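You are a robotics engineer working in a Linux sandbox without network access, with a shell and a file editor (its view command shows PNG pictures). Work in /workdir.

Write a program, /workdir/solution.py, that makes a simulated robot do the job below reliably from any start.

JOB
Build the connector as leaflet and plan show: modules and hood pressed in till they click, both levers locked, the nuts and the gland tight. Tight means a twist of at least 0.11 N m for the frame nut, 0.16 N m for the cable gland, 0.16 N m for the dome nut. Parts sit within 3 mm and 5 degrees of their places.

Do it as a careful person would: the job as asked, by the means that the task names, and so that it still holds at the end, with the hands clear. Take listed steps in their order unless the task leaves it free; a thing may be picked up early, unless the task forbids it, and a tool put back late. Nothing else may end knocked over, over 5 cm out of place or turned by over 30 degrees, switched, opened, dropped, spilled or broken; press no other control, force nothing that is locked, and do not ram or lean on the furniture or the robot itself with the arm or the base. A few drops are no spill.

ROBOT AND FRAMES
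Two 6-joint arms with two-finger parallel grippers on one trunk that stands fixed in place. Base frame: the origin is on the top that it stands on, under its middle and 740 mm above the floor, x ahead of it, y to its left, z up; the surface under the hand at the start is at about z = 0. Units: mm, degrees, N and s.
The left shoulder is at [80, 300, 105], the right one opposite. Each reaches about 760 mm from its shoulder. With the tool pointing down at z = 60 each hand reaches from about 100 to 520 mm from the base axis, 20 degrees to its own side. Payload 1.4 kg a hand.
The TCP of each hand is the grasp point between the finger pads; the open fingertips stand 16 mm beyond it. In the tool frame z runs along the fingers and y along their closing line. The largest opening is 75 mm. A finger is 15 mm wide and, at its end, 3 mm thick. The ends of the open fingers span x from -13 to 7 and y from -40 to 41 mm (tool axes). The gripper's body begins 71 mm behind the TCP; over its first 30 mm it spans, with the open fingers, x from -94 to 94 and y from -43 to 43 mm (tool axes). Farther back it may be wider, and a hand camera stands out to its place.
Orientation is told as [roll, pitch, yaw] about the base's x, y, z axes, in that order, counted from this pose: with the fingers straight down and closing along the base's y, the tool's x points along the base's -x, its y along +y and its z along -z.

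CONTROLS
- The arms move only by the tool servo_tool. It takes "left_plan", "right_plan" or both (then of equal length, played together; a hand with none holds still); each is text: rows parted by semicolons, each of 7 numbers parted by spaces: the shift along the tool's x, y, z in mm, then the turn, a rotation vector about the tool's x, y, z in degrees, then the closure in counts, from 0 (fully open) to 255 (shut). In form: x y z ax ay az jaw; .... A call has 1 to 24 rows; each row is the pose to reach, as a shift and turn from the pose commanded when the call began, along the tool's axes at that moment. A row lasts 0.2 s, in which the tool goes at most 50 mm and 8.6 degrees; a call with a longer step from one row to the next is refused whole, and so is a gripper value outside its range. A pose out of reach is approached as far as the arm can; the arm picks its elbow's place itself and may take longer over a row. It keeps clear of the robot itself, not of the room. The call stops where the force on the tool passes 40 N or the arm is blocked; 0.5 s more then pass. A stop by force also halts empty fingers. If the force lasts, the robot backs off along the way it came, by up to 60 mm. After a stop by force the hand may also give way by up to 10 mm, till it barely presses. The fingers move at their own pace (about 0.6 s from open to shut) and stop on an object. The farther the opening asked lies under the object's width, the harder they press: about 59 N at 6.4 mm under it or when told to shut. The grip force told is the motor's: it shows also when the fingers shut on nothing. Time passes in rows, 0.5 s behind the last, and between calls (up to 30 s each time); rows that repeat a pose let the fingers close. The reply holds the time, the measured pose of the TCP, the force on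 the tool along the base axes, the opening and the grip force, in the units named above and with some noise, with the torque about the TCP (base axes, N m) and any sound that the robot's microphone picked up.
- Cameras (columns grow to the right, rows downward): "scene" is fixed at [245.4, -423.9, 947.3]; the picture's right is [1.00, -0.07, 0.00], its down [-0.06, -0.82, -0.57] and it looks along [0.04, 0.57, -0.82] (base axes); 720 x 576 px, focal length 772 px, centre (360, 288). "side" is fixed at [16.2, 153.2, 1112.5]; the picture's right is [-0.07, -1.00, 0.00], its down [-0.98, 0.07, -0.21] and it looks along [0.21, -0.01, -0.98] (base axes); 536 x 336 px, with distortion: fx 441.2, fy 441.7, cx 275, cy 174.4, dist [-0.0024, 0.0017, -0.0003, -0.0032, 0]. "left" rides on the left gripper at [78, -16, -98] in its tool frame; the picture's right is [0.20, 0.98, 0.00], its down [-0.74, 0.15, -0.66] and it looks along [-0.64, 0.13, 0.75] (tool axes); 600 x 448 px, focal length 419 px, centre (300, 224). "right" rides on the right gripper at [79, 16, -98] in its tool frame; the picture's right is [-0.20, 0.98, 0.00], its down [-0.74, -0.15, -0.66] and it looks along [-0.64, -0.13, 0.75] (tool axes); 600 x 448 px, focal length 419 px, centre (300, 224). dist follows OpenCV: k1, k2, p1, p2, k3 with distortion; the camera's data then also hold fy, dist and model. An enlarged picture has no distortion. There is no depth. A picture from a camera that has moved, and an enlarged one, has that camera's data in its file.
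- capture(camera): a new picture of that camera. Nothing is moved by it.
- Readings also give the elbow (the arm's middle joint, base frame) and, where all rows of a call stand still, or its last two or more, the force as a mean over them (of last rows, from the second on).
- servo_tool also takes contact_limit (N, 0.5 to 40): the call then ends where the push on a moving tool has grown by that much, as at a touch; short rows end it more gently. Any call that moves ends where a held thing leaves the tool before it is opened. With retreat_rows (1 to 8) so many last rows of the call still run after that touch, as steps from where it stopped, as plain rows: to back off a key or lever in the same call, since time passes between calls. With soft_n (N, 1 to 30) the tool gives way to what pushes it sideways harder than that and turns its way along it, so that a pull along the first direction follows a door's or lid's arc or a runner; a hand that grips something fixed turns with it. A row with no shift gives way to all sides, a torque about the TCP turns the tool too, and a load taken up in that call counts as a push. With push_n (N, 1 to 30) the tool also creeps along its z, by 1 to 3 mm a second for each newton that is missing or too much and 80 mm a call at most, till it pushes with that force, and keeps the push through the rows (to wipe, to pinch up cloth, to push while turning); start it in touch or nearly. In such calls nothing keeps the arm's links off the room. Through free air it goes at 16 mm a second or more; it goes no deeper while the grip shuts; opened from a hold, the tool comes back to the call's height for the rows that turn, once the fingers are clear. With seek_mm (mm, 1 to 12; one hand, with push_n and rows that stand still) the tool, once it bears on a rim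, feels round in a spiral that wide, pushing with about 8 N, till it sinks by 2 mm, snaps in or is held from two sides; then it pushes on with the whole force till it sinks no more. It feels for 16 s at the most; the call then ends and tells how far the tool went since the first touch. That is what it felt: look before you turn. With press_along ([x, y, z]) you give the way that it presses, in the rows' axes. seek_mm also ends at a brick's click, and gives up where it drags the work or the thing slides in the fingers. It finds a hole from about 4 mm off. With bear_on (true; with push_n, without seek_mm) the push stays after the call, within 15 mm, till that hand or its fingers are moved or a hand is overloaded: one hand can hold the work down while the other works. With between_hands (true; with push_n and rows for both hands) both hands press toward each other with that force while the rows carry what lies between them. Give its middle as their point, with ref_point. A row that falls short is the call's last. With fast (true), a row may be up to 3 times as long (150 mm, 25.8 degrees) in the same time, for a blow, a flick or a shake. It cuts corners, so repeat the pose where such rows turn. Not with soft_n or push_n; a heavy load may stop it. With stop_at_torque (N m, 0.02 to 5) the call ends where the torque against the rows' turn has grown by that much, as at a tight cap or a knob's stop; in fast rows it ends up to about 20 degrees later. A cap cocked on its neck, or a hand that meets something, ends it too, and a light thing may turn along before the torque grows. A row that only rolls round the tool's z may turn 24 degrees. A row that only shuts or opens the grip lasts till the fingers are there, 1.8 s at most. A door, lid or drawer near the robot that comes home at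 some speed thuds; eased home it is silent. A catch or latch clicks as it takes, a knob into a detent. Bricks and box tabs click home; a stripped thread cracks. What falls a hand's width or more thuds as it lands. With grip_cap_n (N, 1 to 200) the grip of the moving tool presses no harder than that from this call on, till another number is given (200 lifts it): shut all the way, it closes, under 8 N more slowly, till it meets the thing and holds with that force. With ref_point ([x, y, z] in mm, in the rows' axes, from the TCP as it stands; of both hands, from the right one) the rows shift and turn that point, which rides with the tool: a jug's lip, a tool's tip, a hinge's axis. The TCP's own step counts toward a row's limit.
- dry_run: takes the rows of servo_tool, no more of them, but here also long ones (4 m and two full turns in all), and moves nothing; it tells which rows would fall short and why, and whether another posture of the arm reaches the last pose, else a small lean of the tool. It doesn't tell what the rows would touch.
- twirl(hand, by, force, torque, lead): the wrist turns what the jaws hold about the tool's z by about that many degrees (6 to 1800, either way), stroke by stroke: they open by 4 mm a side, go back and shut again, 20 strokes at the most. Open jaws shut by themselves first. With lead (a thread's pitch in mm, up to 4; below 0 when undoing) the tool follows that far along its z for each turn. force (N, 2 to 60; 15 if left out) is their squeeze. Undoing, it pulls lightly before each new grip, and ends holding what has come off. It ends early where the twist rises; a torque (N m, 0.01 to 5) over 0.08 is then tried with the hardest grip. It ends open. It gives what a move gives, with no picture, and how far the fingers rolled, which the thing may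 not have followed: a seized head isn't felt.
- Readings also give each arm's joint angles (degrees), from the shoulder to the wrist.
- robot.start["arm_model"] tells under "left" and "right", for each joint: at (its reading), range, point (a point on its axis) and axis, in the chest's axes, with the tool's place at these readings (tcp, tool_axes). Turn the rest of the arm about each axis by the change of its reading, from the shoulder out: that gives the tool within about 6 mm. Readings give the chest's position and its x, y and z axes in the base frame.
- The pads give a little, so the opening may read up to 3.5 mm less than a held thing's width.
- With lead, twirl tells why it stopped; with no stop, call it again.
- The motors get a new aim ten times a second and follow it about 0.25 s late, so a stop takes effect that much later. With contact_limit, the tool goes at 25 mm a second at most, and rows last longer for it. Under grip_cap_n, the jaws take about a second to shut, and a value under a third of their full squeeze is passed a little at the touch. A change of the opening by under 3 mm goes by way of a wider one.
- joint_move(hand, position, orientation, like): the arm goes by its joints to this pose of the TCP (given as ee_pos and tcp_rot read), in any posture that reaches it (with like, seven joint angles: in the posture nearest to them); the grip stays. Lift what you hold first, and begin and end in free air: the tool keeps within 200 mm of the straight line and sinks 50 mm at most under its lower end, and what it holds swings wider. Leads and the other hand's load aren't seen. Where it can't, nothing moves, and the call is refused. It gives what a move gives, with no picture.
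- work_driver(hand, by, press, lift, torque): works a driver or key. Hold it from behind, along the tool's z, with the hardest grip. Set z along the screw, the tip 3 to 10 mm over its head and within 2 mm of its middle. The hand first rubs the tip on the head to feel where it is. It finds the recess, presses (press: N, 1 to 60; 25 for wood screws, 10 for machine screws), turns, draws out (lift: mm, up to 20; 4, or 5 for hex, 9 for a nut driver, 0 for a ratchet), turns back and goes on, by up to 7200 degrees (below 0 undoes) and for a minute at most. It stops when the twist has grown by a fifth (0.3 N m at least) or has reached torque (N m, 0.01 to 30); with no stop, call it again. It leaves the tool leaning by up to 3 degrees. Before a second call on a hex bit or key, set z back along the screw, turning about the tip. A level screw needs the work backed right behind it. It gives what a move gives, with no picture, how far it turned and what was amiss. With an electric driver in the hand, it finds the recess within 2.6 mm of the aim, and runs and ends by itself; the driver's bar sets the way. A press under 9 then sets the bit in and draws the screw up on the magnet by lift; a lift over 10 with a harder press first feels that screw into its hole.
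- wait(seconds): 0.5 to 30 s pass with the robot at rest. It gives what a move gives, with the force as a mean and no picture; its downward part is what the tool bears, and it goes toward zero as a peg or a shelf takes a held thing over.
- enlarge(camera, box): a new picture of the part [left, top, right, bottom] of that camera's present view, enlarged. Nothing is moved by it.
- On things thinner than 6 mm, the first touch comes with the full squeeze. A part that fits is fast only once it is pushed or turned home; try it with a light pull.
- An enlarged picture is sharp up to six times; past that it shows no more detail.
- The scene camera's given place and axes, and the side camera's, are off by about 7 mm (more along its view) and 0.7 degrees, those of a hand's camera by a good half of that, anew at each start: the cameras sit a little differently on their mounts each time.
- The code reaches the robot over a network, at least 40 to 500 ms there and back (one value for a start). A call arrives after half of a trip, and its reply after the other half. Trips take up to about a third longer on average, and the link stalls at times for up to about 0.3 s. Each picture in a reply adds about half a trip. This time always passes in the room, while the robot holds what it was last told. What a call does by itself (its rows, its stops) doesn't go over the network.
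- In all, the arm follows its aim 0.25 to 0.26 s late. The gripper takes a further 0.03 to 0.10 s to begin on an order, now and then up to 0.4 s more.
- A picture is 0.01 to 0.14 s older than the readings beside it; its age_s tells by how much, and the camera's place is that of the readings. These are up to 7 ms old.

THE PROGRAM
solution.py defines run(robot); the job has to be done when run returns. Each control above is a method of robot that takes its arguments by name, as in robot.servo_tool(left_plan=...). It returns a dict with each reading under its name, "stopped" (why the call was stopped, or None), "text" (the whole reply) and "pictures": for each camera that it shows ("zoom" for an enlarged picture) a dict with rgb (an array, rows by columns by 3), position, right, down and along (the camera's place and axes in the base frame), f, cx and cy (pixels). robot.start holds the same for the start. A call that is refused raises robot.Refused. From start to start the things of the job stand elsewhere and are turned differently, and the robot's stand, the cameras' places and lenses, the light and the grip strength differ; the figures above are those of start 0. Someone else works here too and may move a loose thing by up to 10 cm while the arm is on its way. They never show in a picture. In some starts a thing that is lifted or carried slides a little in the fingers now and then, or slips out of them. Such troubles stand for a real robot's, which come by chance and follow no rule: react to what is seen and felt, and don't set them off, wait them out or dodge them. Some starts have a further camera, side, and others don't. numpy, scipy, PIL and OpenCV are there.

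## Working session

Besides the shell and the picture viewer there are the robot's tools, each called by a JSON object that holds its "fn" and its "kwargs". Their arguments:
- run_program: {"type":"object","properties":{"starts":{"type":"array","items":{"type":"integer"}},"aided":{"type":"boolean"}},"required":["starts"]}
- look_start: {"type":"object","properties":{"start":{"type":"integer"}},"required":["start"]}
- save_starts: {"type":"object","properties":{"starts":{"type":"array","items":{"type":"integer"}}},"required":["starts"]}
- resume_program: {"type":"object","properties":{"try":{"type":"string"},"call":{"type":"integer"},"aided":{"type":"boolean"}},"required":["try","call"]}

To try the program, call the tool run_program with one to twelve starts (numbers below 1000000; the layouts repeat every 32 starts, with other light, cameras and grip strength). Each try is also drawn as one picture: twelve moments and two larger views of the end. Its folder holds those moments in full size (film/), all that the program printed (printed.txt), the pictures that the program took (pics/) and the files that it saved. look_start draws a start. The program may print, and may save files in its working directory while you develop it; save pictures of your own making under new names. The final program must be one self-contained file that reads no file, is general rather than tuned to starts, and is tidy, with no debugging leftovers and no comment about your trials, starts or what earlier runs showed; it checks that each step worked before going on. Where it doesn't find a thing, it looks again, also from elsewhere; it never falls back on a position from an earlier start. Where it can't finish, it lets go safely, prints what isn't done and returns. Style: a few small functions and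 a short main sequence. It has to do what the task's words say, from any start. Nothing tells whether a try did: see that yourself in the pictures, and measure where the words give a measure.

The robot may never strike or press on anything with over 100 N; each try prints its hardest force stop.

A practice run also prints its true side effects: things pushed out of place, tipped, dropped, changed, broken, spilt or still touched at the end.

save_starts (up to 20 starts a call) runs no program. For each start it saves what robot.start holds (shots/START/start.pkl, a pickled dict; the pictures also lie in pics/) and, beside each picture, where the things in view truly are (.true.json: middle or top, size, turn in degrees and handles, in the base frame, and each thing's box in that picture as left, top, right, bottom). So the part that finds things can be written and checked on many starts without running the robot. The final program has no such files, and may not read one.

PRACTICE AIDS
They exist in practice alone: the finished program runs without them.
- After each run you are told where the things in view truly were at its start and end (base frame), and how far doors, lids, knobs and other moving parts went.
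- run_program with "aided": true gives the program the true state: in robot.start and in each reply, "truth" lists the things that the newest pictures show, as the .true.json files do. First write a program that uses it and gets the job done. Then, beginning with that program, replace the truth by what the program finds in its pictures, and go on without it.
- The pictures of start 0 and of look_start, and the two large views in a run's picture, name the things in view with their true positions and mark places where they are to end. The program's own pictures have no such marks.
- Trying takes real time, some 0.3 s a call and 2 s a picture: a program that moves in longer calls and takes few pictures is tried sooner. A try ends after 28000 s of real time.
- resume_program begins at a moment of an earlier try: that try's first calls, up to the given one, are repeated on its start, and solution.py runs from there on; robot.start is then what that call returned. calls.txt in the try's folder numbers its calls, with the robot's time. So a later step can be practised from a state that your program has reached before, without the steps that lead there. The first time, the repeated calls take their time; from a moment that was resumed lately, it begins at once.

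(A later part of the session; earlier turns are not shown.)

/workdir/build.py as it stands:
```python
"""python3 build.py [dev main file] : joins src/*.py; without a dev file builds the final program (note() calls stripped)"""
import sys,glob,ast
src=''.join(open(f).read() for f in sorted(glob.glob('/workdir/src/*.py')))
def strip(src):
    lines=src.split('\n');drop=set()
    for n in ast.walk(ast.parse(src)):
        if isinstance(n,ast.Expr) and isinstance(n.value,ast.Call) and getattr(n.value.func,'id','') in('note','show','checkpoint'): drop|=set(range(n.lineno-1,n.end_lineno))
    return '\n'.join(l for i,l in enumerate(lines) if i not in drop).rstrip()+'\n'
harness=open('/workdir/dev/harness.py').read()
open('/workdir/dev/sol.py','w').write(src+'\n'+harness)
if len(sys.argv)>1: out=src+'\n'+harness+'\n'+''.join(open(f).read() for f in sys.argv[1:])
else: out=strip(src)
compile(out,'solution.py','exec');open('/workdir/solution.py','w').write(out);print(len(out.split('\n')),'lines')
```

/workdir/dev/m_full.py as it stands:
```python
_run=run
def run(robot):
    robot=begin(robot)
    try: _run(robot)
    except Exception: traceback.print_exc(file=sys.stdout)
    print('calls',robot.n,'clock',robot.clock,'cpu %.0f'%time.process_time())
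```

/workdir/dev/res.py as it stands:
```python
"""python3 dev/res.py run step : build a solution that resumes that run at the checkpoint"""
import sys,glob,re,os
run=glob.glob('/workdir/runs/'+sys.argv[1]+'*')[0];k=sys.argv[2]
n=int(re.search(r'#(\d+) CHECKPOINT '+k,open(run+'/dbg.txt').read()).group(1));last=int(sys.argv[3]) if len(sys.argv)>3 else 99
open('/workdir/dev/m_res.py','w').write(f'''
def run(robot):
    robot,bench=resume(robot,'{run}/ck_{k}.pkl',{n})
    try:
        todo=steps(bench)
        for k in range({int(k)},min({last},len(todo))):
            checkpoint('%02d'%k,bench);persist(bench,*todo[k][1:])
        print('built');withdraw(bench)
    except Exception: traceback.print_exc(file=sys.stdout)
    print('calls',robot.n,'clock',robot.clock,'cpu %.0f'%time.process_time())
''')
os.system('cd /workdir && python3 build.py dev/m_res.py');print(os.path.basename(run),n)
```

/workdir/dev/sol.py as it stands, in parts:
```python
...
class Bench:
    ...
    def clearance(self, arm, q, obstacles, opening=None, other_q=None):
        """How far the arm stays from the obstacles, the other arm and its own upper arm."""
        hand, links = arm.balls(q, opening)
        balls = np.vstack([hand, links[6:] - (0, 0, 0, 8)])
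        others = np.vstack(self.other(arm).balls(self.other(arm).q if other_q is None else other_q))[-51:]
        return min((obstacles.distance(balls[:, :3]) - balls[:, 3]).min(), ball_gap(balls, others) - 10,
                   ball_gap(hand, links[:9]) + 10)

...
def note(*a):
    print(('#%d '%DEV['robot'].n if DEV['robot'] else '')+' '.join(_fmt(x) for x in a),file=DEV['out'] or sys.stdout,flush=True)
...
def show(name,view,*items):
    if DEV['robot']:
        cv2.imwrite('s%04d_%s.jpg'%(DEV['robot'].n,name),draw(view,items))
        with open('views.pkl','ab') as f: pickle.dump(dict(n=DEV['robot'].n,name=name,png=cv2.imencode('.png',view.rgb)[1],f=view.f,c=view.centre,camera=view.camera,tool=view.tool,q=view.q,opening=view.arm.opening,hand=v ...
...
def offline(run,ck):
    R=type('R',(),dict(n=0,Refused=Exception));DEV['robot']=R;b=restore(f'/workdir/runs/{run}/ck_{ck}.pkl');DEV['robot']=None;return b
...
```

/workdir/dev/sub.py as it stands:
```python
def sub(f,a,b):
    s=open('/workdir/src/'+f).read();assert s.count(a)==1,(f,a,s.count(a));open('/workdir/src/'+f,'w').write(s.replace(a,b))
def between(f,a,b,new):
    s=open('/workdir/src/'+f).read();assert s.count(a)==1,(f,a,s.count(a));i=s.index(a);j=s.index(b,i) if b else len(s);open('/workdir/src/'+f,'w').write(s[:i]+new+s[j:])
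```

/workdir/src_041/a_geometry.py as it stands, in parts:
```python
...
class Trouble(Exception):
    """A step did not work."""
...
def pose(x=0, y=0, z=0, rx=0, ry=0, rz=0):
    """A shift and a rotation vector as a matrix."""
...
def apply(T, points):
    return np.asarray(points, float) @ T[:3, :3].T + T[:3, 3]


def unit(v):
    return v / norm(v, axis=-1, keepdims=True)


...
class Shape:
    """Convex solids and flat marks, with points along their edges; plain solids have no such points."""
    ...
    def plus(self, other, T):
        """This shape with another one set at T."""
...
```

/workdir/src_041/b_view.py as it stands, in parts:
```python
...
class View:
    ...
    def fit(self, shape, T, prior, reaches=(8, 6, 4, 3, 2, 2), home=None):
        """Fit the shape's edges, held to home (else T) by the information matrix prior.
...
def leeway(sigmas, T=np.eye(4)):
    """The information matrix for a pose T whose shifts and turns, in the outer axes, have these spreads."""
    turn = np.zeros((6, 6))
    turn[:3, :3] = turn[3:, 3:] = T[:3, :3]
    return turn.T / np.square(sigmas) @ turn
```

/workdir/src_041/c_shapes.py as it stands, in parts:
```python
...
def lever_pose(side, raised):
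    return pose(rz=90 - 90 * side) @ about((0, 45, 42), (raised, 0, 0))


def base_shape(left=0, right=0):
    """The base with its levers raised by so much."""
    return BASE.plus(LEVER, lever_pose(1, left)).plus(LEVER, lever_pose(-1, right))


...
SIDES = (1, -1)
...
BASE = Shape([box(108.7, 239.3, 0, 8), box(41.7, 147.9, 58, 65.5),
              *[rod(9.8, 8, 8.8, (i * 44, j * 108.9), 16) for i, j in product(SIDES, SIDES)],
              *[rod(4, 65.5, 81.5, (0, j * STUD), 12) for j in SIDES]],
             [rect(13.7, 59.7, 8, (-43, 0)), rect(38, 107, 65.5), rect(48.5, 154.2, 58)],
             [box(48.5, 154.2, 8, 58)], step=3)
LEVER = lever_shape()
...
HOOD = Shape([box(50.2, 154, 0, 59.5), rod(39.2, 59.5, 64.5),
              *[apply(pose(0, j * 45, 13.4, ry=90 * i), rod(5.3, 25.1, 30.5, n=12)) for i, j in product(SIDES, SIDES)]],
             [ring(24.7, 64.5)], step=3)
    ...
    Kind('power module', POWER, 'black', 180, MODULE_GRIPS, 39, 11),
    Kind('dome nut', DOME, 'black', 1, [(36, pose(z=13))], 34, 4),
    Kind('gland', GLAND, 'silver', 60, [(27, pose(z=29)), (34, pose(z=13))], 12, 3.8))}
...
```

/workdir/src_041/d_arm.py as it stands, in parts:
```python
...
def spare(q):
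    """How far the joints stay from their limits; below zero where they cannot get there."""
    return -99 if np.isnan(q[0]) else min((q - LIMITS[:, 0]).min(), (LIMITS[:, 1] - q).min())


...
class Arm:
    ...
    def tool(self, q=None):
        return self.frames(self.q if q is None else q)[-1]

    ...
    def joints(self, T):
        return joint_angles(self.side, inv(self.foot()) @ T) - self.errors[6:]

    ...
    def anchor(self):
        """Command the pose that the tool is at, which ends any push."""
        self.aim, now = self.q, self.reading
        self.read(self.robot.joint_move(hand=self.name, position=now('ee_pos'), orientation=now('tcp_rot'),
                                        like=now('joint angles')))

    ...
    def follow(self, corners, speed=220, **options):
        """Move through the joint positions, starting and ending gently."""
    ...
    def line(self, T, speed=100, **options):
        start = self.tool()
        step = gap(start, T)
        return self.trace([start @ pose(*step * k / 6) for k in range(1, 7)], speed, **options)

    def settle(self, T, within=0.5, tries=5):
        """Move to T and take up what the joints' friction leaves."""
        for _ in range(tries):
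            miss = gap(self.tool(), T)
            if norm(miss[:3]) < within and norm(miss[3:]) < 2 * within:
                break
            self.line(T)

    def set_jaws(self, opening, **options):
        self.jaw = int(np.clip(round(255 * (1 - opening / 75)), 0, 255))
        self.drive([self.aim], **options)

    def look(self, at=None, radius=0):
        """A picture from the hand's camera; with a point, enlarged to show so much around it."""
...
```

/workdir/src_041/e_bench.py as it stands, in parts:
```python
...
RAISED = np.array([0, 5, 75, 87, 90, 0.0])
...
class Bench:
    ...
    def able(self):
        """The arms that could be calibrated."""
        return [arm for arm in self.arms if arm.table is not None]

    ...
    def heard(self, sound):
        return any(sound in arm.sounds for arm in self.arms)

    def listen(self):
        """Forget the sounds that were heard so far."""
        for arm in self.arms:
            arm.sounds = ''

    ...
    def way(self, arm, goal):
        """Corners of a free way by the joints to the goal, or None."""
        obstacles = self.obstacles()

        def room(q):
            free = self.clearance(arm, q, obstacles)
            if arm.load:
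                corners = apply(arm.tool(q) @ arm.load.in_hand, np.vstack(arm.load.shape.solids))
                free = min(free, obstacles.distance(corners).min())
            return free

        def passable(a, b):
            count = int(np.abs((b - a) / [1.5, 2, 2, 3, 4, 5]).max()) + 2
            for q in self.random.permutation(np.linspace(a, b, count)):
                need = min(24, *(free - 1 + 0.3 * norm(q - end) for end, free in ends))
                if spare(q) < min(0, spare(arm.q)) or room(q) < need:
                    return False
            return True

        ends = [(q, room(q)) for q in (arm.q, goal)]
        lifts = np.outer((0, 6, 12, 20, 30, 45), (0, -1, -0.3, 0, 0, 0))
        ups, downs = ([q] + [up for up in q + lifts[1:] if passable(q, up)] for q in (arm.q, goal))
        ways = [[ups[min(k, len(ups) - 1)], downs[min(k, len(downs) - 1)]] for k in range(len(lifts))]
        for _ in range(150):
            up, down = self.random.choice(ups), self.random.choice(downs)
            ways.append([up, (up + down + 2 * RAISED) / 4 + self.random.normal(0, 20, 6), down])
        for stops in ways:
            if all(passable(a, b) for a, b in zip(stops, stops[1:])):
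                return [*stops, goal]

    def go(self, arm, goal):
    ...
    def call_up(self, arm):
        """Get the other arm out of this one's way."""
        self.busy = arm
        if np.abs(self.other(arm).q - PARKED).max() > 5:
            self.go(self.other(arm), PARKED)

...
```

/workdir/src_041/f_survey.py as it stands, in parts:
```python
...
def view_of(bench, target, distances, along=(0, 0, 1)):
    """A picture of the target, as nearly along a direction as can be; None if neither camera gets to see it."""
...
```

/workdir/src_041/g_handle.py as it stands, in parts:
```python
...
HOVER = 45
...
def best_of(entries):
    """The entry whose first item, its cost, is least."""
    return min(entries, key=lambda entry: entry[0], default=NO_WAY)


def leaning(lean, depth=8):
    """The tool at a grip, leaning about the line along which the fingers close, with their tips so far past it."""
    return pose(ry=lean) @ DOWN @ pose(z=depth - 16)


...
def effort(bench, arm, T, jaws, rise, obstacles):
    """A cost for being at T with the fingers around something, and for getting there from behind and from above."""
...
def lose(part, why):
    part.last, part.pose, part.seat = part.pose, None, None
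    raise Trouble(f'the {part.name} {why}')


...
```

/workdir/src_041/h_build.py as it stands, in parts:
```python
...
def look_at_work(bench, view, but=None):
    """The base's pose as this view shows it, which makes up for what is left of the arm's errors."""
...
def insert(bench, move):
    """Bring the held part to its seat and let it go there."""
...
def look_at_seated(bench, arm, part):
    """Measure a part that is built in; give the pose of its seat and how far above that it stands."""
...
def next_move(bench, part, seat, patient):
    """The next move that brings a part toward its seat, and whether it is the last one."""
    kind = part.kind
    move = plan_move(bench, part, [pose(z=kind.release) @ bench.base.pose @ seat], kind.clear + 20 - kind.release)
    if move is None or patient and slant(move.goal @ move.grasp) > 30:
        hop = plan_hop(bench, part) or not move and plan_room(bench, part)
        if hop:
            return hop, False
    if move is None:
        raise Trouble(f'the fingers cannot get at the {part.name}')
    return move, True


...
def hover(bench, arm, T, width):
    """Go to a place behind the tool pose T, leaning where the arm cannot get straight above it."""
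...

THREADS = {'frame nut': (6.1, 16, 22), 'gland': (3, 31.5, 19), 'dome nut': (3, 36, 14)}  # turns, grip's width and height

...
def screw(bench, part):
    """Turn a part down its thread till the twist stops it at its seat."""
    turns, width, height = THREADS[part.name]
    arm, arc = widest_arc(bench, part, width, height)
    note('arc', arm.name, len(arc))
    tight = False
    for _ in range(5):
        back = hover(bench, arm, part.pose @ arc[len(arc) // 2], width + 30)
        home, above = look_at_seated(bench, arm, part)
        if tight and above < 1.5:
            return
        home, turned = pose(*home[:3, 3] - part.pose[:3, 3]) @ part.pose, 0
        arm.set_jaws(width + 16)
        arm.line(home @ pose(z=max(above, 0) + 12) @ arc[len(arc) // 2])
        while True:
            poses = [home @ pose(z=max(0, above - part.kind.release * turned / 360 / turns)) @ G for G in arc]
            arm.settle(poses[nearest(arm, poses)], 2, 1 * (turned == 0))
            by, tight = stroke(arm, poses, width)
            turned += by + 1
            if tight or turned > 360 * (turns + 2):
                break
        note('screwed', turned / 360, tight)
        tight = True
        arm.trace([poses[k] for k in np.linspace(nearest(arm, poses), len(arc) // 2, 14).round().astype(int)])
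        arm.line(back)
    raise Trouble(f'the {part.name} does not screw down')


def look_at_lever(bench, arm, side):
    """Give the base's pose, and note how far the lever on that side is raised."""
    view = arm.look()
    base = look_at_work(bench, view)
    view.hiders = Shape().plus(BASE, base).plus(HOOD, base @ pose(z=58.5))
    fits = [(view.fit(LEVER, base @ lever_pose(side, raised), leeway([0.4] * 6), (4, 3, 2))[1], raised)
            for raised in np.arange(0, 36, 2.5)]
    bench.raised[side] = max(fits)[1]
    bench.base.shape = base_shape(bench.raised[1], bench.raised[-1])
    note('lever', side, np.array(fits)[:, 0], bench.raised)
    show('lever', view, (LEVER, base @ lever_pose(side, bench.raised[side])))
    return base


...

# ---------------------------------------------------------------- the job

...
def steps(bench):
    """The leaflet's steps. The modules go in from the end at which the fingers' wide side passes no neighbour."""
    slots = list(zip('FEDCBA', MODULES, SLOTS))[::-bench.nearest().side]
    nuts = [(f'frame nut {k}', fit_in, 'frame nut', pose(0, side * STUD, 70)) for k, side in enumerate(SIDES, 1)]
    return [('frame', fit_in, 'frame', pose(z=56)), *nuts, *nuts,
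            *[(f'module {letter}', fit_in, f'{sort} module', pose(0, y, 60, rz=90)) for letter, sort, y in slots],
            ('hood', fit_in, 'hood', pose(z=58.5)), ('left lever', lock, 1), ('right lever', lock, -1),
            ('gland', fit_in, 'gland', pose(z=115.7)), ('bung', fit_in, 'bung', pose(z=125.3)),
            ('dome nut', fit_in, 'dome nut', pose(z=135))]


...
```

View /workdir/pics/m.png

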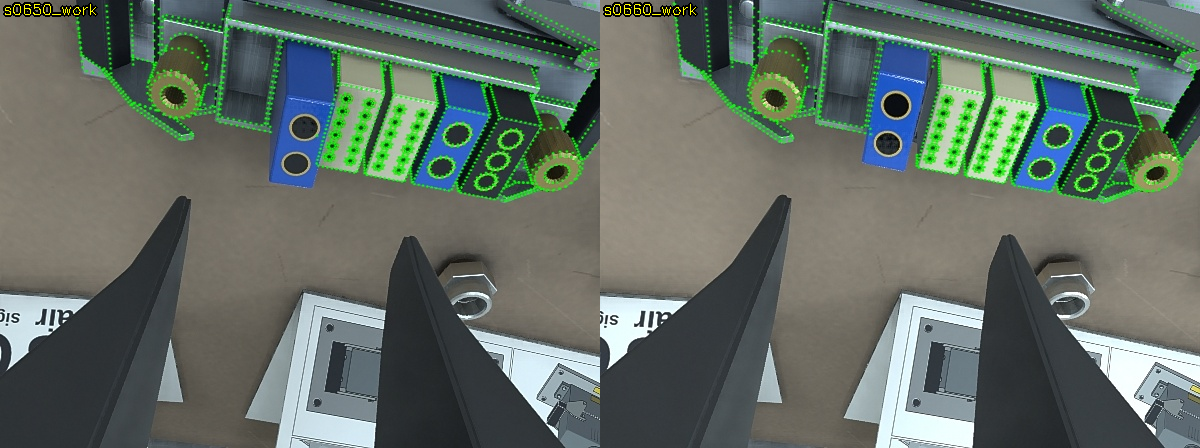

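```bash
cd /workdir && python3 - <<'E'
import sys;sys.path.insert(0,'dev')
from sub import *
between('h_build.py',"def look_at_lever(","# ---------------------------------------------------------------- the job",'''def look_at_lever(bench, side):
    """Measure, from beside it, how far the lever on that side is raised."""
    for way in (-1, 1, -0.5):
        view = view_of(bench, apply(bench.base.pose, (0, 85 * side, 55)), (230, 290),
                       bench.base.pose[:3, :3] @ unit(np.array([way, 0.5 * side, 0.9])))
        if view is not None:
            base = look_at_work(bench, view)
            view.hiders = Shape().plus(BASE, base).plus(HOOD, base @ pose(z=58.5))
            fits = [(view.fit(LEVER, base @ lever_pose(side, raised), leeway([0.3] * 6), (3, 2, 2))[1], raised)
                    for raised in np.arange(0, 36, 2.5)]
            note('lever', side, np.array(fits)[:, 0])
            show('lever', view, (LEVER, base @ lever_pose(side, max(fits)[1])))
            if max(fits)[0] > max(0.25, 1.25 * np.median(fits, 0)[0]):
                bench.raised[side] = max(fits)[1]
                bench.base.shape = base_shape(bench.raised[1], bench.raised[-1])
                return
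    raise Trouble('a lever cannot be made out')


def lift(bench, side):
    """Take a lever by its cheeks and lift it till it clicks."""
    def grip(raised):
        return pose(*apply(lever_pose(side, raised), (0, 99, 37)), rz=90 - 90 * side)

    obstacles, first = bench.obstacles(), bench.raised[side]
    holds = [pose(rz=90 * way) @ leaning(lean * way) for lean, way in product((5, 15, 25, 35), SIDES)]
    cost, arm, G = best_of((sum(effort(bench, arm, bench.base.pose @ grip(raised) @ G, (66, 73), 5, obstacles)
                                for raised in (0, 35)) + (arm is not bench.busy), arm, G)
                           for arm, G in product(bench.able(), holds))
    if cost == np.inf:
        raise Trouble('the fingers cannot get at a lever')
    bench.call_up(arm)
    arm.set_jaws(75)
    bench.go(arm, arm.joints(bench.base.pose @ grip(first) @ G @ pose(z=-HOVER)))
    T = look_at_work(bench, arm.look()) @ grip(first) @ G
    arm.settle(T @ pose(z=-30), 1.5, 3)
    arm.settle(T, 1, 3)
    arm.set_jaws(0)
    arm.anchor()
    base = arm.tool() @ inv(grip(first) @ G)
    for raised in np.arange(first + 8, 85, 6):
        free = arm.follow([arm.joints(base @ grip(raised) @ G)], 40)
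        if not free or bench.heard('click') or norm(arm.force) > 30 or arm.opening < 50:
            break
    note('lifted', raised, arm.force, arm.sounds)
    arm.anchor()
    arm.set_jaws(75)
    arm.line(arm.tool() @ pose(z=-HOVER))


def lock(bench, side):
    for _ in range(3):
        bench.listen()
        lift(bench, side)
        look_at_lever(bench, side)
        if bench.raised[side] > (29 if bench.heard('click') else 34):
            return
    raise Trouble('a lever does not lock')


''')
between('e_bench.py',"        ends = [(q, room(q))","    def go(",'''        def exits(q):
            """Ways out of a place: straight up where that is free, and on by raising the arm."""
            high = arm.joints(pose(z=50) @ arm.tool(q))
            stem = [q, high] if spare(high) > 0 and passable(q, high) else [q]
            ups = stem[-1] + np.outer((0, 6, 12, 20, 30, 45), (0, -1, -0.3, 0, 0, 0))
            return [[q]] + [[*stem, up] for up in ups if passable(stem[-1], up)]

        ends = [(q, room(q)) for q in (arm.q, goal)]
        if passable(arm.q, goal):
            return [goal]
        outs, ins = exits(arm.q), exits(goal)
        for k in range(200):
            out, back = (ways[min(k, len(ways) - 1) if k < 8 else self.random.integers(len(ways))] for ways in (outs, ins))
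            via = [(out[-1] + back[-1] + 2 * RAISED) / 4 + self.random.normal(0, 20, 6)] if k >= 8 else []
            stops = [out[-1], *via, back[-1]]
            if all(passable(a, b) for a, b in zip(stops, stops[1:])):
                return [*out[1:], *via, *back[::-1]]

''')
sub('h_build.py',"        raise Trouble(f'the fingers cannot get at the {part.name}')\n    return move, True","        lose(part, 'cannot be got at')\n    return move, True")
sub('h_build.py',"""    for _ in range(5):
        back = hover(bench, arm, part.pose @ arc[len(arc) // 2], width + 30)
        home, above = look_at_seated(bench, arm, part)
        if tight and above < 1.5:""","""    for rounds in range(5):
        back = hover(bench, arm, part.pose @ arc[len(arc) // 2], width + 30)
        home, above = look_at_seated(bench, arm, part)
        if above < 1.8 and (tight or rounds > 1):  # pads that slip twist it harder than the stop does""")
sub('h_build.py',"if tight or turned > 360 * (turns + 2):","if tight or turned > 360 * (above / pitch + 1.5):")
sub('h_build.py',"        tight = True\n","")
sub('h_build.py',"above - part.kind.release * turned / 360 / turns","above - pitch * turned / 360")
sub('h_build.py',"turns, width, height = THREADS","pitch, width, height = THREADS")
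sub('h_build.py',"{'frame nut': (6.1, 16, 22), 'gland': (3, 31.5, 19), 'dome nut': (3, 36, 14)}  # turns, grip's width and height","{'frame nut': (0.8, 16, 22), 'gland': (1.5, 31.5, 19), 'dome nut': (1.5, 36, 14)}  # pitch, grip's width and height")
sub('c_shapes.py',"[(36, pose(z=13))], 34, 4)","[(36, pose(z=13))], 33, 4)")
sub('h_build.py',"pose(z=135))]","pose(z=135.7))]")
sub('h_build.py',"pose(z=125.3))","pose(z=125.7))")
E
python3 dev/res.py 041_start2 12 14
```

```text
1842 lines
041_start2 741
```

```bash
cd /workdir && python3 build.py dev/m_full.py && cat > /tmp/t.py <<'E'
import sys;sys.path.insert(0,'/workdir/dev')
from sol import *
b=offline('041_start2','13')
arm=b.arms[0]
def grip(raised,side): return pose(*apply(lever_pose(side, raised), (0, 99, 37)), rz=90 - 90 * side)
for way in (1,-1):
  for lean in (5,15):
    G=pose(rz=90*way)@leaning(lean*way)
    q=arm.joints(b.base.pose@grip(0,-1)@G@pose(z=-HOVER));t=time.time()
    print(q.round(),b.clearance(arm,q,b.obstacles()),np.round(b.way(arm,q)) if b.way(arm,q) else None,time.time()-t)
E
python3 /tmp/t.py
```

```text
1838 lines
[ 51.  18.  92.  73.  94. -40.] 16.304519975414415 [[ -3. -10. 111.  80.  91.  86.]
 [ 12. -29.  65.  34.  53.  10.]
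 [ 51.  -2.  86.  73.  94. -40.]
 [ 51.  18.  92.  73.  94. -40.]] 1.1429879665374756
[ 55.  28.  82.  81.  99. -36.] 19.99009658147965 [[ 18. -27.  76.  81.  98.  34.]
 [ 55.  -2.  73.  81.  99. -36.]
 [ 55.  28.  82.  81.  99. -36.]] 1.5851154327392578
[ 40.   4. 107.  71.  94. 129.] 12.742007434944156 None 1.2313241958618164
[ 46.  12.  98.  80. 101. 135.] 13.18810408921928 None 1.1026642322540283
```

{"fn": "run_program", "kwargs": {"starts": [0,3,5,12,15,29], "aided": true}}

```text
start 0: the program ran to its end; ended at 1620 s after 1072 calls; force stops 0; side effects: none; picture: runs/042_start0/film.png
truly, at the start (base frame, mm): module frame middle [271.0, 336.0, 11.0], turned -34.0 degrees; sealing bung middle [361.0, -91.0, 20.0], turned 99.0 degrees; frame nut middle [398.0, 579.0, 13.0], turned 142.0 degrees; frame nut middle [213.0, 476.0, 13.0], turned 178.0 degrees; power module middle [146.0, 21.0, 18.0], turned 179.0 degrees; air module middle [290.0, 4.0, 22.0], turned 175.0 degrees; signal module middle [388.0, 23.0, 18.0], turned 109.0 degrees; signal module middle [409.0, -208.0, 18.0], turned -29.0 degrees; air module middle [414.0, -101.0, 18.0], turned -96.0 degrees; power module middle [356.0, 88.0, 16.0], turned -6.0 degrees; connector hood middle [410.0, 281.0, 33.0], turned -93.0 degrees; cable gland middle [391.0, 83.0, 16.0], turned -78.0 degrees; dome nut middle [184.0, -231.0, 11.0], turned -156.0 degrees; left locking lever middle [283.0, 229.0, 41.0], turned to 35.0 degrees (shut 0.0, open 35.0); leaflet middle [593.0, 297.0, 133.0], turned -89.0 degrees; module holder middle [263.0, -115.0, 9.0], turned -90.0 degrees
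truly, at the end (base frame, mm): module frame middle [283.0, 140.0, 67.0], turned -90.0 degrees; sealing bung middle [283.0, 140.0, 145.0], turned 96.0 degrees; frame nut middle [283.0, 77.0, 83.0], turned 7.0 degrees; frame nut middle [283.0, 204.0, 83.0], turned 36.0 degrees; power module middle [283.0, 183.0, 78.0], turned -90.0 degrees; air module middle [283.0, 166.0, 78.0], turned 90.0 degrees; signal module middle [283.0, 149.0, 78.0], turned 90.0 degrees; signal module middle [283.0, 132.0, 78.0], turned 90.0 degrees; air module middle [283.0, 115.0, 78.0], turned -90.0 degrees; power module middle [283.0, 98.0, 78.0], turned -90.0 degrees; connector hood middle [283.0, 140.0, 91.0], turned -90.0 degrees; cable gland middle [283.0, 140.0, 131.0], turned -30.0 degrees; dome nut middle [283.0, 140.0, 146.0], turned -130.0 degrees; leaflet middle [593.0, 297.0, 133.0], turned -89.0 degrees
truly, parts that move: left locking lever turns from 0 (shut) to 35 (open) degrees: 35 at the start, 0.1 to 35 on the way, 0.1 at the end; right locking lever turns from 0 (shut) to 35 (open) degrees: 35 at the start, -0 to 35 on the way, 0 at the end
Trouble: the signal module does not click in
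Trouble: the signal module does not click in
The connector is built.
calls 1072 clock 1619.8 cpu 109

start 3: the program ran to its end; ended at 767 s after 393 calls; force stops 0; side effects: none; picture: runs/042_start3/film.png
truly, at the start (base frame, mm): module frame middle [174.0, 24.0, 11.0], turned 100.0 degrees; sealing bung middle [467.0, -391.0, 20.0], turned -37.0 degrees; frame nut middle [412.0, -118.0, 13.0], turned 45.0 degrees; frame nut middle [245.0, 287.0, 13.0], turned 8.0 degrees; power module middle [487.0, -452.0, 18.0], turned -59.0 degrees; air module middle [173.0, -163.0, 18.0], turned -5.0 degrees; signal module middle [156.0, -417.0, 18.0], turned 32.0 degrees; signal module middle [331.0, -197.0, 26.0], turned 130.0 degrees; air module middle [190.0, -314.0, 18.0], turned 86.0 degrees; power module middle [200.0, -175.0, 7.0], turned -27.0 degrees; connector hood middle [317.0, 30.0, 33.0], turned -17.0 degrees; cable gland middle [342.0, -516.0, 16.0], turned 10.0 degrees; dome nut middle [392.0, -223.0, 11.0], turned 173.0 degrees; right locking lever middle [283.0, -299.0, 41.0], turned to 35.0 degrees (shut 0.0, open 35.0); left locking lever middle [283.0, -121.0, 41.0], turned to 35.0 degrees (shut 0.0, open 35.0); module holder middle [263.0, -465.0, 9.0], turned -90.0 degrees
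truly, at the end (base frame, mm): module frame middle [283.0, -192.0, 81.0], turned 90.0 degrees; sealing bung middle [467.0, -391.0, 20.0], turned -37.0 degrees; frame nut middle [412.0, -122.0, 13.0], turned 40.0 degrees; frame nut middle [245.0, 287.0, 13.0], turned 8.0 degrees; power module middle [487.0, -452.0, 18.0], turned -59.0 degrees; air module middle [173.0, -163.0, 18.0], turned -5.0 degrees; signal module middle [156.0, -417.0, 18.0], turned 32.0 degrees; signal module middle [331.0, -197.0, 26.0], turned 130.0 degrees; air module middle [190.0, -314.0, 18.0], turned 86.0 degrees; power module middle [200.0, -175.0, 7.0], turned -27.0 degrees; connector hood middle [317.0, 30.0, 33.0], turned -17.0 degrees; cable gland middle [342.0, -516.0, 16.0], turned 10.0 degrees; dome nut middle [392.0, -223.0, 11.0], turned 173.0 degrees
truly, parts that move: right locking lever turns from 0 (shut) to 35 (open) degrees: 35 at the start, 35 to 35 on the way, 35 at the end; left locking lever turns from 0 (shut) to 35 (open) degrees: 35 at the start, 35 to 35 on the way, 35 at the end
Trouble: the work cannot be made out
Trouble: the work cannot be made out
Trouble: the work cannot be made out
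Trouble: the work cannot be made out
Trouble: the work cannot be made out
Trouble: the work cannot be made out
Not done, as the work cannot be made out: frame nut 1, frame nut 2, frame nut 1, frame nut 2, module F, module E, module D, module C, module B, module A, hood, left lever, right lever, gland, bung, dome nut.
calls 393 clock 766.5 cpu 123

start 5: the program ran to its end; ended at 520 s after 299 calls; force stops 0; side effects: none; picture: runs/042_start5/film.png
truly, at the start (base frame, mm): module frame middle [410.0, 402.0, 11.0], turned -175.0 degrees; sealing bung middle [407.0, -292.0, 20.0], turned 56.0 degrees; frame nut middle [217.0, 235.0, 13.0], turned 15.0 degrees; frame nut middle [464.0, 283.0, 13.0], turned 128.0 degrees; power module middle [406.0, -139.0, 18.0], turned -97.0 degrees; air module middle [187.0, -228.0, 18.0], turned 148.0 degrees; signal module middle [342.0, -315.0, 18.0], turned -99.0 degrees; signal module middle [404.0, 37.0, 18.0], turned 159.0 degrees; air module middle [434.0, -370.0, 18.0], turned 22.0 degrees; power module middle [133.0, -47.0, 18.0], turned -11.0 degrees; connector hood middle [335.0, 212.0, 33.0], turned -159.0 degrees; cable gland middle [390.0, -26.0, 16.0], turned 84.0 degrees; dome nut middle [357.0, -215.0, 11.0], turned -93.0 degrees; module plan middle [567.0, -249.0, 89.0], turned -93.0 degrees; module holder middle [263.0, -265.0, 9.0], turned -90.0 degrees; right locking lever middle [283.0, -99.0, 41.0], turned to 35.0 degrees (shut 0.0, open 35.0)
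truly, at the end (base frame, mm): module frame middle [283.0, -10.0, 67.0], turned 90.0 degrees; sealing bung middle [407.0, -292.0, 20.0], turned 56.0 degrees; frame nut middle [283.0, 54.0, 83.0], turned -131.0 degrees; frame nut middle [283.0, -73.0, 88.0], turned 38.0 degrees; power module middle [406.0, -139.0, 18.0], turned -97.0 degrees; air module middle [187.0, -228.0, 18.0], turned 148.0 degrees; signal module middle [342.0, -315.0, 18.0], turned -99.0 degrees; signal module middle [404.0, 37.0, 18.0], turned 159.0 degrees; air module middle [434.0, -370.0, 18.0], turned 22.0 degrees; power module middle [133.0, -47.0, 18.0], turned -11.0 degrees; connector hood middle [335.0, 212.0, 33.0], turned -159.0 degrees; cable gland middle [390.0, -26.0, 16.0], turned 84.0 degrees; dome nut middle [357.0, -215.0, 11.0], turned -93.0 degrees
truly, parts that move: right locking lever turns from 0 (shut) to 35 (open) degrees: 35 at the start, 35 to 35 on the way, 35 at the end; left locking lever turns from 0 (shut) to 35 (open) degrees: 35 at the start, 35 to 35 on the way, 35 at the end
Trouble: the right arm cannot get above the work
Trouble: the right arm cannot get above the work
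Trouble: the right arm cannot get above the work
Trouble: the right arm cannot get above the work
Trouble: the right arm cannot get above the work
Trouble: the right arm cannot get above the work
Not done, as the right arm cannot get above the work: frame nut 2, frame nut 1, frame nut 2, module F, module E, module D, module C, module B, module A, hood, left lever, right lever, gland, bung, dome nut.
calls 299 clock 520.2 cpu 48

start 12: the program ran to its end; ended at 844 s after 457 calls; force stops 0; side effects: none; picture: runs/042_start12/film.png
truly, at the start (base frame, mm): module frame middle [101.0, 582.0, 11.0], turned 166.0 degrees; sealing bung middle [412.0, 315.0, 20.0], turned 22.0 degrees; frame nut middle [294.0, 634.0, 13.0], turned 36.0 degrees; frame nut middle [193.0, 407.0, 13.0], turned -52.0 degrees; power module middle [360.0, 117.0, 18.0], turned -89.0 degrees; air module middle [204.0, 327.0, 7.0], turned -11.0 degrees; signal module middle [284.0, -111.0, 18.0], turned 152.0 degrees; signal module middle [104.0, -4.0, 18.0], turned -113.0 degrees; air module middle [191.0, 46.0, 18.0], turned -129.0 degrees; power module middle [191.0, 168.0, 18.0], turned -17.0 degrees; connector hood middle [335.0, 512.0, 33.0], turned -16.0 degrees; cable gland middle [426.0, 157.0, 16.0], turned -79.0 degrees; dome nut middle [182.0, -59.0, 11.0], turned 127.0 degrees; left locking lever middle [283.0, 379.0, 41.0], turned to 35.0 degrees (shut 0.0, open 35.0); right locking lever middle [283.0, 201.0, 41.0], turned to 35.0 degrees (shut 0.0, open 35.0); leaflet middle [609.0, 467.0, 133.0], turned -85.0 degrees
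truly, at the end (base frame, mm): module frame middle [283.0, 308.0, 81.0], turned -90.0 degrees; sealing bung middle [412.0, 315.0, 20.0], turned 22.0 degrees; frame nut middle [294.0, 634.0, 13.0], turned 36.0 degrees; frame nut middle [192.0, 408.0, 13.0], turned -48.0 degrees; power module middle [360.0, 117.0, 18.0], turned -89.0 degrees; air module middle [204.0, 327.0, 7.0], turned -11.0 degrees; signal module middle [284.0, -111.0, 18.0], turned 152.0 degrees; signal module middle [104.0, -4.0, 18.0], turned -113.0 degrees; air module middle [191.0, 46.0, 18.0], turned -129.0 degrees; power module middle [191.0, 168.0, 18.0], turned -17.0 degrees; connector hood middle [335.0, 512.0, 33.0], turned -16.0 degrees; cable gland middle [426.0, 157.0, 16.0], turned -79.0 degrees; dome nut middle [182.0, -59.0, 11.0], turned 127.0 degrees
truly, parts that move: left locking lever turns from 0 (shut) to 35 (open) degrees: 35 at the start, 35 to 35 on the way, 35 at the end; right locking lever turns from 0 (shut) to 35 (open) degrees: 35 at the start, 35 to 35 on the way, 35 at the end
Trouble: the frame nut does not go in
Trouble: the frame nut does not go in
Trouble: the work cannot be made out
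Trouble: the frame nut does not go in
Trouble: the frame nut does not go in
Trouble: the work cannot be made out
Not done, as the work cannot be made out: frame nut 1, frame nut 2, frame nut 1, frame nut 2, module A, module B, module C, module D, module E, module F, hood, left lever, right lever, gland, bung, dome nut.
calls 457 clock 843.6 cpu 57

start 15: the program ran to its end; ended at 471 s after 252 calls; force stops 0; side effects: none; picture: runs/042_start15/film.png
truly, at the start (base frame, mm): module frame middle [110.0, -125.0, 11.0], turned 173.0 degrees; sealing bung middle [594.0, -306.0, 20.0], turned 111.0 degrees; frame nut middle [-2.0, -95.0, 13.0], turned -16.0 degrees; frame nut middle [182.0, 7.0, 13.0], turned -175.0 degrees; power module middle [351.0, -404.0, 18.0], turned -20.0 degrees; air module middle [594.0, -363.0, 18.0], turned -134.0 degrees; signal module middle [704.0, -379.0, 18.0], turned 58.0 degrees; signal module middle [241.0, -236.0, 7.0], turned -75.0 degrees; air module middle [556.0, -329.0, 18.0], turned -114.0 degrees; power module middle [323.0, -356.0, 18.0], turned -125.0 degrees; connector hood middle [344.0, -62.0, 33.0], turned -24.0 degrees; cable gland middle [309.0, -444.0, 16.0], turned -164.0 degrees; dome nut middle [312.0, -538.0, 11.0], turned 11.0 degrees; leaflet middle [484.0, 77.0, 133.0], turned -44.0 degrees; module holder middle [515.0, -426.0, 9.0], turned -45.0 degrees; right locking lever middle [411.0, -294.0, 41.0], turned to 35.0 degrees (shut 0.0, open 35.0)
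truly, at the end (base frame, mm): module frame middle [349.0, -231.0, 67.0], turned 135.0 degrees; sealing bung middle [594.0, -306.0, 20.0], turned 111.0 degrees; frame nut middle [-2.0, -95.0, 13.0], turned -16.0 degrees; frame nut middle [304.0, -186.0, 83.0], turned 86.0 degrees; power module middle [351.0, -404.0, 18.0], turned -20.0 degrees; air module middle [594.0, -363.0, 18.0], turned -134.0 degrees; signal module middle [704.0, -379.0, 18.0], turned 58.0 degrees; signal module middle [241.0, -236.0, 7.0], turned -75.0 degrees; air module middle [556.0, -329.0, 18.0], turned -114.0 degrees; power module middle [323.0, -356.0, 18.0], turned -125.0 degrees; connector hood middle [344.0, -62.0, 33.0], turned -24.0 degrees; cable gland middle [309.0, -444.0, 16.0], turned -164.0 degrees; dome nut middle [312.0, -538.0, 11.0], turned 11.0 degrees
truly, parts that move: right locking lever turns from 0 (shut) to 35 (open) degrees: 35 at the start, 35 to 35 on the way, 35 at the end; left locking lever turns from 0 (shut) to 35 (open) degrees: 35 at the start, 35 to 35 on the way, 35 at the end
Trouble: no free way for the right arm
Trouble: no free way for the right arm
Trouble: no free way for the right arm
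Trouble: no free way for the right arm
Trouble: no free way for the right arm
Trouble: no free way for the right arm
Not done, as no free way for the right arm: frame nut 2, frame nut 1, frame nut 2, module F, module E, module D, module C, module B, module A, hood, left lever, right lever, gland, bung, dome nut.
calls 252 clock 470.4 cpu 59

start 29: the program ran to its end; ended at 586 s after 326 calls; force stops 0; side effects: none; picture: runs/042_start29/film.png
truly, at the start (base frame, mm): module frame middle [72.0, 140.0, 11.0], turned -102.0 degrees; sealing bung middle [339.0, -468.0, 20.0], turned 84.0 degrees; frame nut middle [151.0, 301.0, 13.0], turned -28.0 degrees; frame nut middle [233.0, 314.0, 13.0], turned -53.0 degrees; power module middle [451.0, -353.0, 18.0], turned -43.0 degrees; air module middle [412.0, -221.0, 18.0], turned 41.0 degrees; signal module middle [81.0, -58.0, 18.0], turned 34.0 degrees; signal module middle [201.0, -438.0, 18.0], turned -49.0 degrees; air module middle [437.0, -76.0, 18.0], turned 153.0 degrees; power module middle [402.0, -11.0, 18.0], turned 147.0 degrees; connector hood middle [344.0, 262.0, 33.0], turned -24.0 degrees; cable gland middle [141.0, -65.0, 16.0], turned -2.0 degrees; dome nut middle [396.0, -147.0, 11.0], turned 15.0 degrees; module holder middle [263.0, -265.0, 9.0], turned -90.0 degrees; module plan middle [585.0, -292.0, 89.0], turned -91.0 degrees; leaflet middle [584.0, 143.0, 133.0], turned -86.0 degrees
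truly, at the end (base frame, mm): module frame middle [283.0, -10.0, 67.0], turned -90.0 degrees; sealing bung middle [339.0, -468.0, 20.0], turned 84.0 degrees; frame nut middle [283.0, -74.0, 88.0], turned -28.0 degrees; frame nut middle [283.0, 54.0, 83.0], turned 133.0 degrees; power module middle [451.0, -353.0, 18.0], turned -43.0 degrees; air module middle [412.0, -221.0, 18.0], turned 41.0 degrees; signal module middle [81.0, -58.0, 18.0], turned 34.0 degrees; signal module middle [201.0, -438.0, 18.0], turned -49.0 degrees; air module middle [437.0, -76.0, 18.0], turned 153.0 degrees; power module middle [402.0, -11.0, 18.0], turned 147.0 degrees; connector hood middle [344.0, 262.0, 33.0], turned -24.0 degrees; cable gland middle [141.0, -65.0, 16.0], turned -2.0 degrees; dome nut middle [396.0, -147.0, 11.0], turned 15.0 degrees
truly, parts that move: right locking lever turns from 0 (shut) to 35 (open) degrees: 35 at the start, 35 to 35 on the way, 35 at the end; left locking lever turns from 0 (shut) to 35 (open) degrees: 35 at the start, 35 to 35 on the way, 35 at the end
Trouble: the right arm cannot get above the work
Trouble: the right arm cannot get above the work
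Trouble: the right arm cannot get above the work
Trouble: the right arm cannot get above the work
Trouble: the right arm cannot get above the work
Trouble: the right arm cannot get above the work
Not done, as the right arm cannot get above the work: frame nut 2, frame nut 1, frame nut 2, module F, module E, module D, module C, module B, module A, hood, left lever, right lever, gland, bung, dome nut.
calls 326 clock 585.5 cpu 50
```

```bash
cd /workdir; cat > dev/v.sh <<'E'
#!/bin/bash
# v.sh run from to [extra exclude]
awk -v a=${2:-0} -v b=${3:-99999} '{n=substr($1,2)+0} n>=a&&n<=b' /workdir/runs/$1/dbg.txt | grep -v -E "${4:-drive|sighting|stroke|grip |identify|sweep|grasp miss}" | sed "s/np.float64//g; s/'stopped': 'stopped//" | cut -c1-160
E
chmod +x dev/v.sh; dev/v.sh 042_start3 0 200; echo; dev/v.sh 042_start12 100 190
```

```text
#7 mount left [0.91 0.91 0.89] [0.37 0.95 3.65 -0.10 -0.02 0.51]
#15 mount right [0.89 0.85 0.80] [3.43 7.69 -6.47 -0.20 -0.40 -0.15]
#22 base? 0.46 [268.6 -204.5 2.26] -1.55
#22 base? 0.23 [549.5 -155.0 4.99] 1.23
#25 base? 0.34 [564.6 7.89 3.61] -5.05
#28 base? 0.71 [260.9 -218.6 4.08] -2.69
#48 calibrated right 10 [-0.00 -0.00 0.68 -0.07 0.29 0.00 0.00 0.05 -0.55 -2.37 0.04 -3.24] [295.2 -211.0 0.00]
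#68 calibrated left 17 [0.46 -2.59 0.88 -0.18 -1.06 0.05 -0.29 1.62 -0.32 -0.21 3.08 -3.56] [293.0 -204.4 0.00]
#68 board leaflet 131.30 0.87 [2.68 2.10] [233.4 65.9 3.70 -0.00 0.13 6.09]
#68 board plan 286.70 0.81 [2.70 2.44] [254.8 -219.0 1.02 -0.36 0.65 -5.58]

#110 CHECKPOINT 00 clock 193.90 cpu 34.81
#110 move frame True frame left (36.7, 46.7) 1.69 0.00 [280.2 288.2 59.5]
#114 part frame 0.60 0.67 [0.24 0.80 0.71 -0.52 -0.28 0.23]
#119 gripped 36.60 36.70 [0.21 0.07 0.17 0.14 0.36 0.13] [1.10 -0.30 0.50]
#123 load frame 0.46 [-0.07 0.57 0.94 0.12 -0.29 0.09] 36.60
#123 work 0.73 [0.83 -0.03 0.27 -0.12 -0.24 -0.11]
#127 load frame 0.44 [0.26 -0.72 1.04 -2.07 -0.16 -0.05] 36.60
#127 work 0.74 [0.70 -0.06 0.54 -0.19 -0.43 -0.03]
#133 lower 13.17 14.05 [-0.82 -0.23 14.0 0.00 -0.19 -0.04] [-2.70 -0.30 2.60]
#134 lower 7.33 8.92 [-0.77 0.84 8.92 0.01 0.11 -0.13] [0.60 0.70 5.60]
#135 lower 1.50 8.61 [-0.48 0.00 8.61 0.12 0.81 -0.01] [-0.10 -1.40 12.1]
#138 seek 10.60 [-0.79 -0.30 10.6 0.10 1.52 1.01] [0.10 -0.40 -1.50]
#140 load frame 0.29 [-0.00 -2.53 -2.35 -5.53 0.58 0.39] 36.50
#140 work 0.75 [0.54 0.66 0.57 0.03 -0.17 -0.01]
#143 load frame 0.35 [-0.05 1.41 -11.9 3.89 -0.08 -0.24] 36.50
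#143 work 0.55 [0.45 -0.09 -0.88 -0.16 0.05 0.01]
#147 lower 13.17 14.60 [-1.14 -0.19 14.6 -0.22 0.16 0.06] [1.70 -2.40 0.50]
#148 lower 7.33 6.60 [0.36 0.54 6.60 0.28 0.05 -0.04] [0.60 -1.40 -2.70]
#149 lower 1.50 3.38 [-0.93 0.58 3.38 0.09 0.25 -0.13] [0.70 -0.30 -1.00]
#152 work 0.65 [-0.11 2.01 0.34 -0.11 -0.17 -0.00]
#152 seated frame 0.31 [0.11 -0.15 6.60 0.50 0.28 -0.01]
#152 CHECKPOINT 01 clock 266.70 cpu 37.57
#152 move frame nut True frame nut left (16, 26) 0.40 0.00 [281.2 351.8 75.0]
#155 part frame nut 0.56 0.69 [4.67 0.51 1.93 0.22 0.71 0.65]
#163 gripped 14.70 16 [0.27 0.01 0.15 -0.15 -0.26 -0.01] [1.30 1.30 0.20]
#166 load frame nut 0.62 [0.19 0.28 0.14 -0.31 0.15 -0.00] 14.70
#166 work 0.30 [-0.96 -0.12 0.84 0.13 0.08 -0.46]
#170 load frame nut 0.61 [0.12 0.09 -0.13 -0.02 -0.09 -0.00] 14.70
#170 work 0.29 [-0.61 -0.98 0.63 0.04 0.40 -0.51]
#176 lower 9.50 29.28 [-3.92 -0.22 29.3 0.50 -1.02 -0.15] [-0.20 2.50 26.9]
#179 seek 34.17 [-3.46 0.17 34.2 0.81 -1.64 -1.25] [0.50 -0.30 -0.60]
#181 load frame nut 0.60 [0.15 0.11 -0.12 0.22 -0.27 0.00] 14.70
#181 work 0.29 [-0.31 0.24 0.41 0.38 0.31 -0.20]
#185 load frame nut 0.58 [-0.00 0.04 -0.04 0.03 0.05 -0.00] 14.70
#185 work 0.28 [-0.40 -0.43 0.71 0.33 0.51 0.06]
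```

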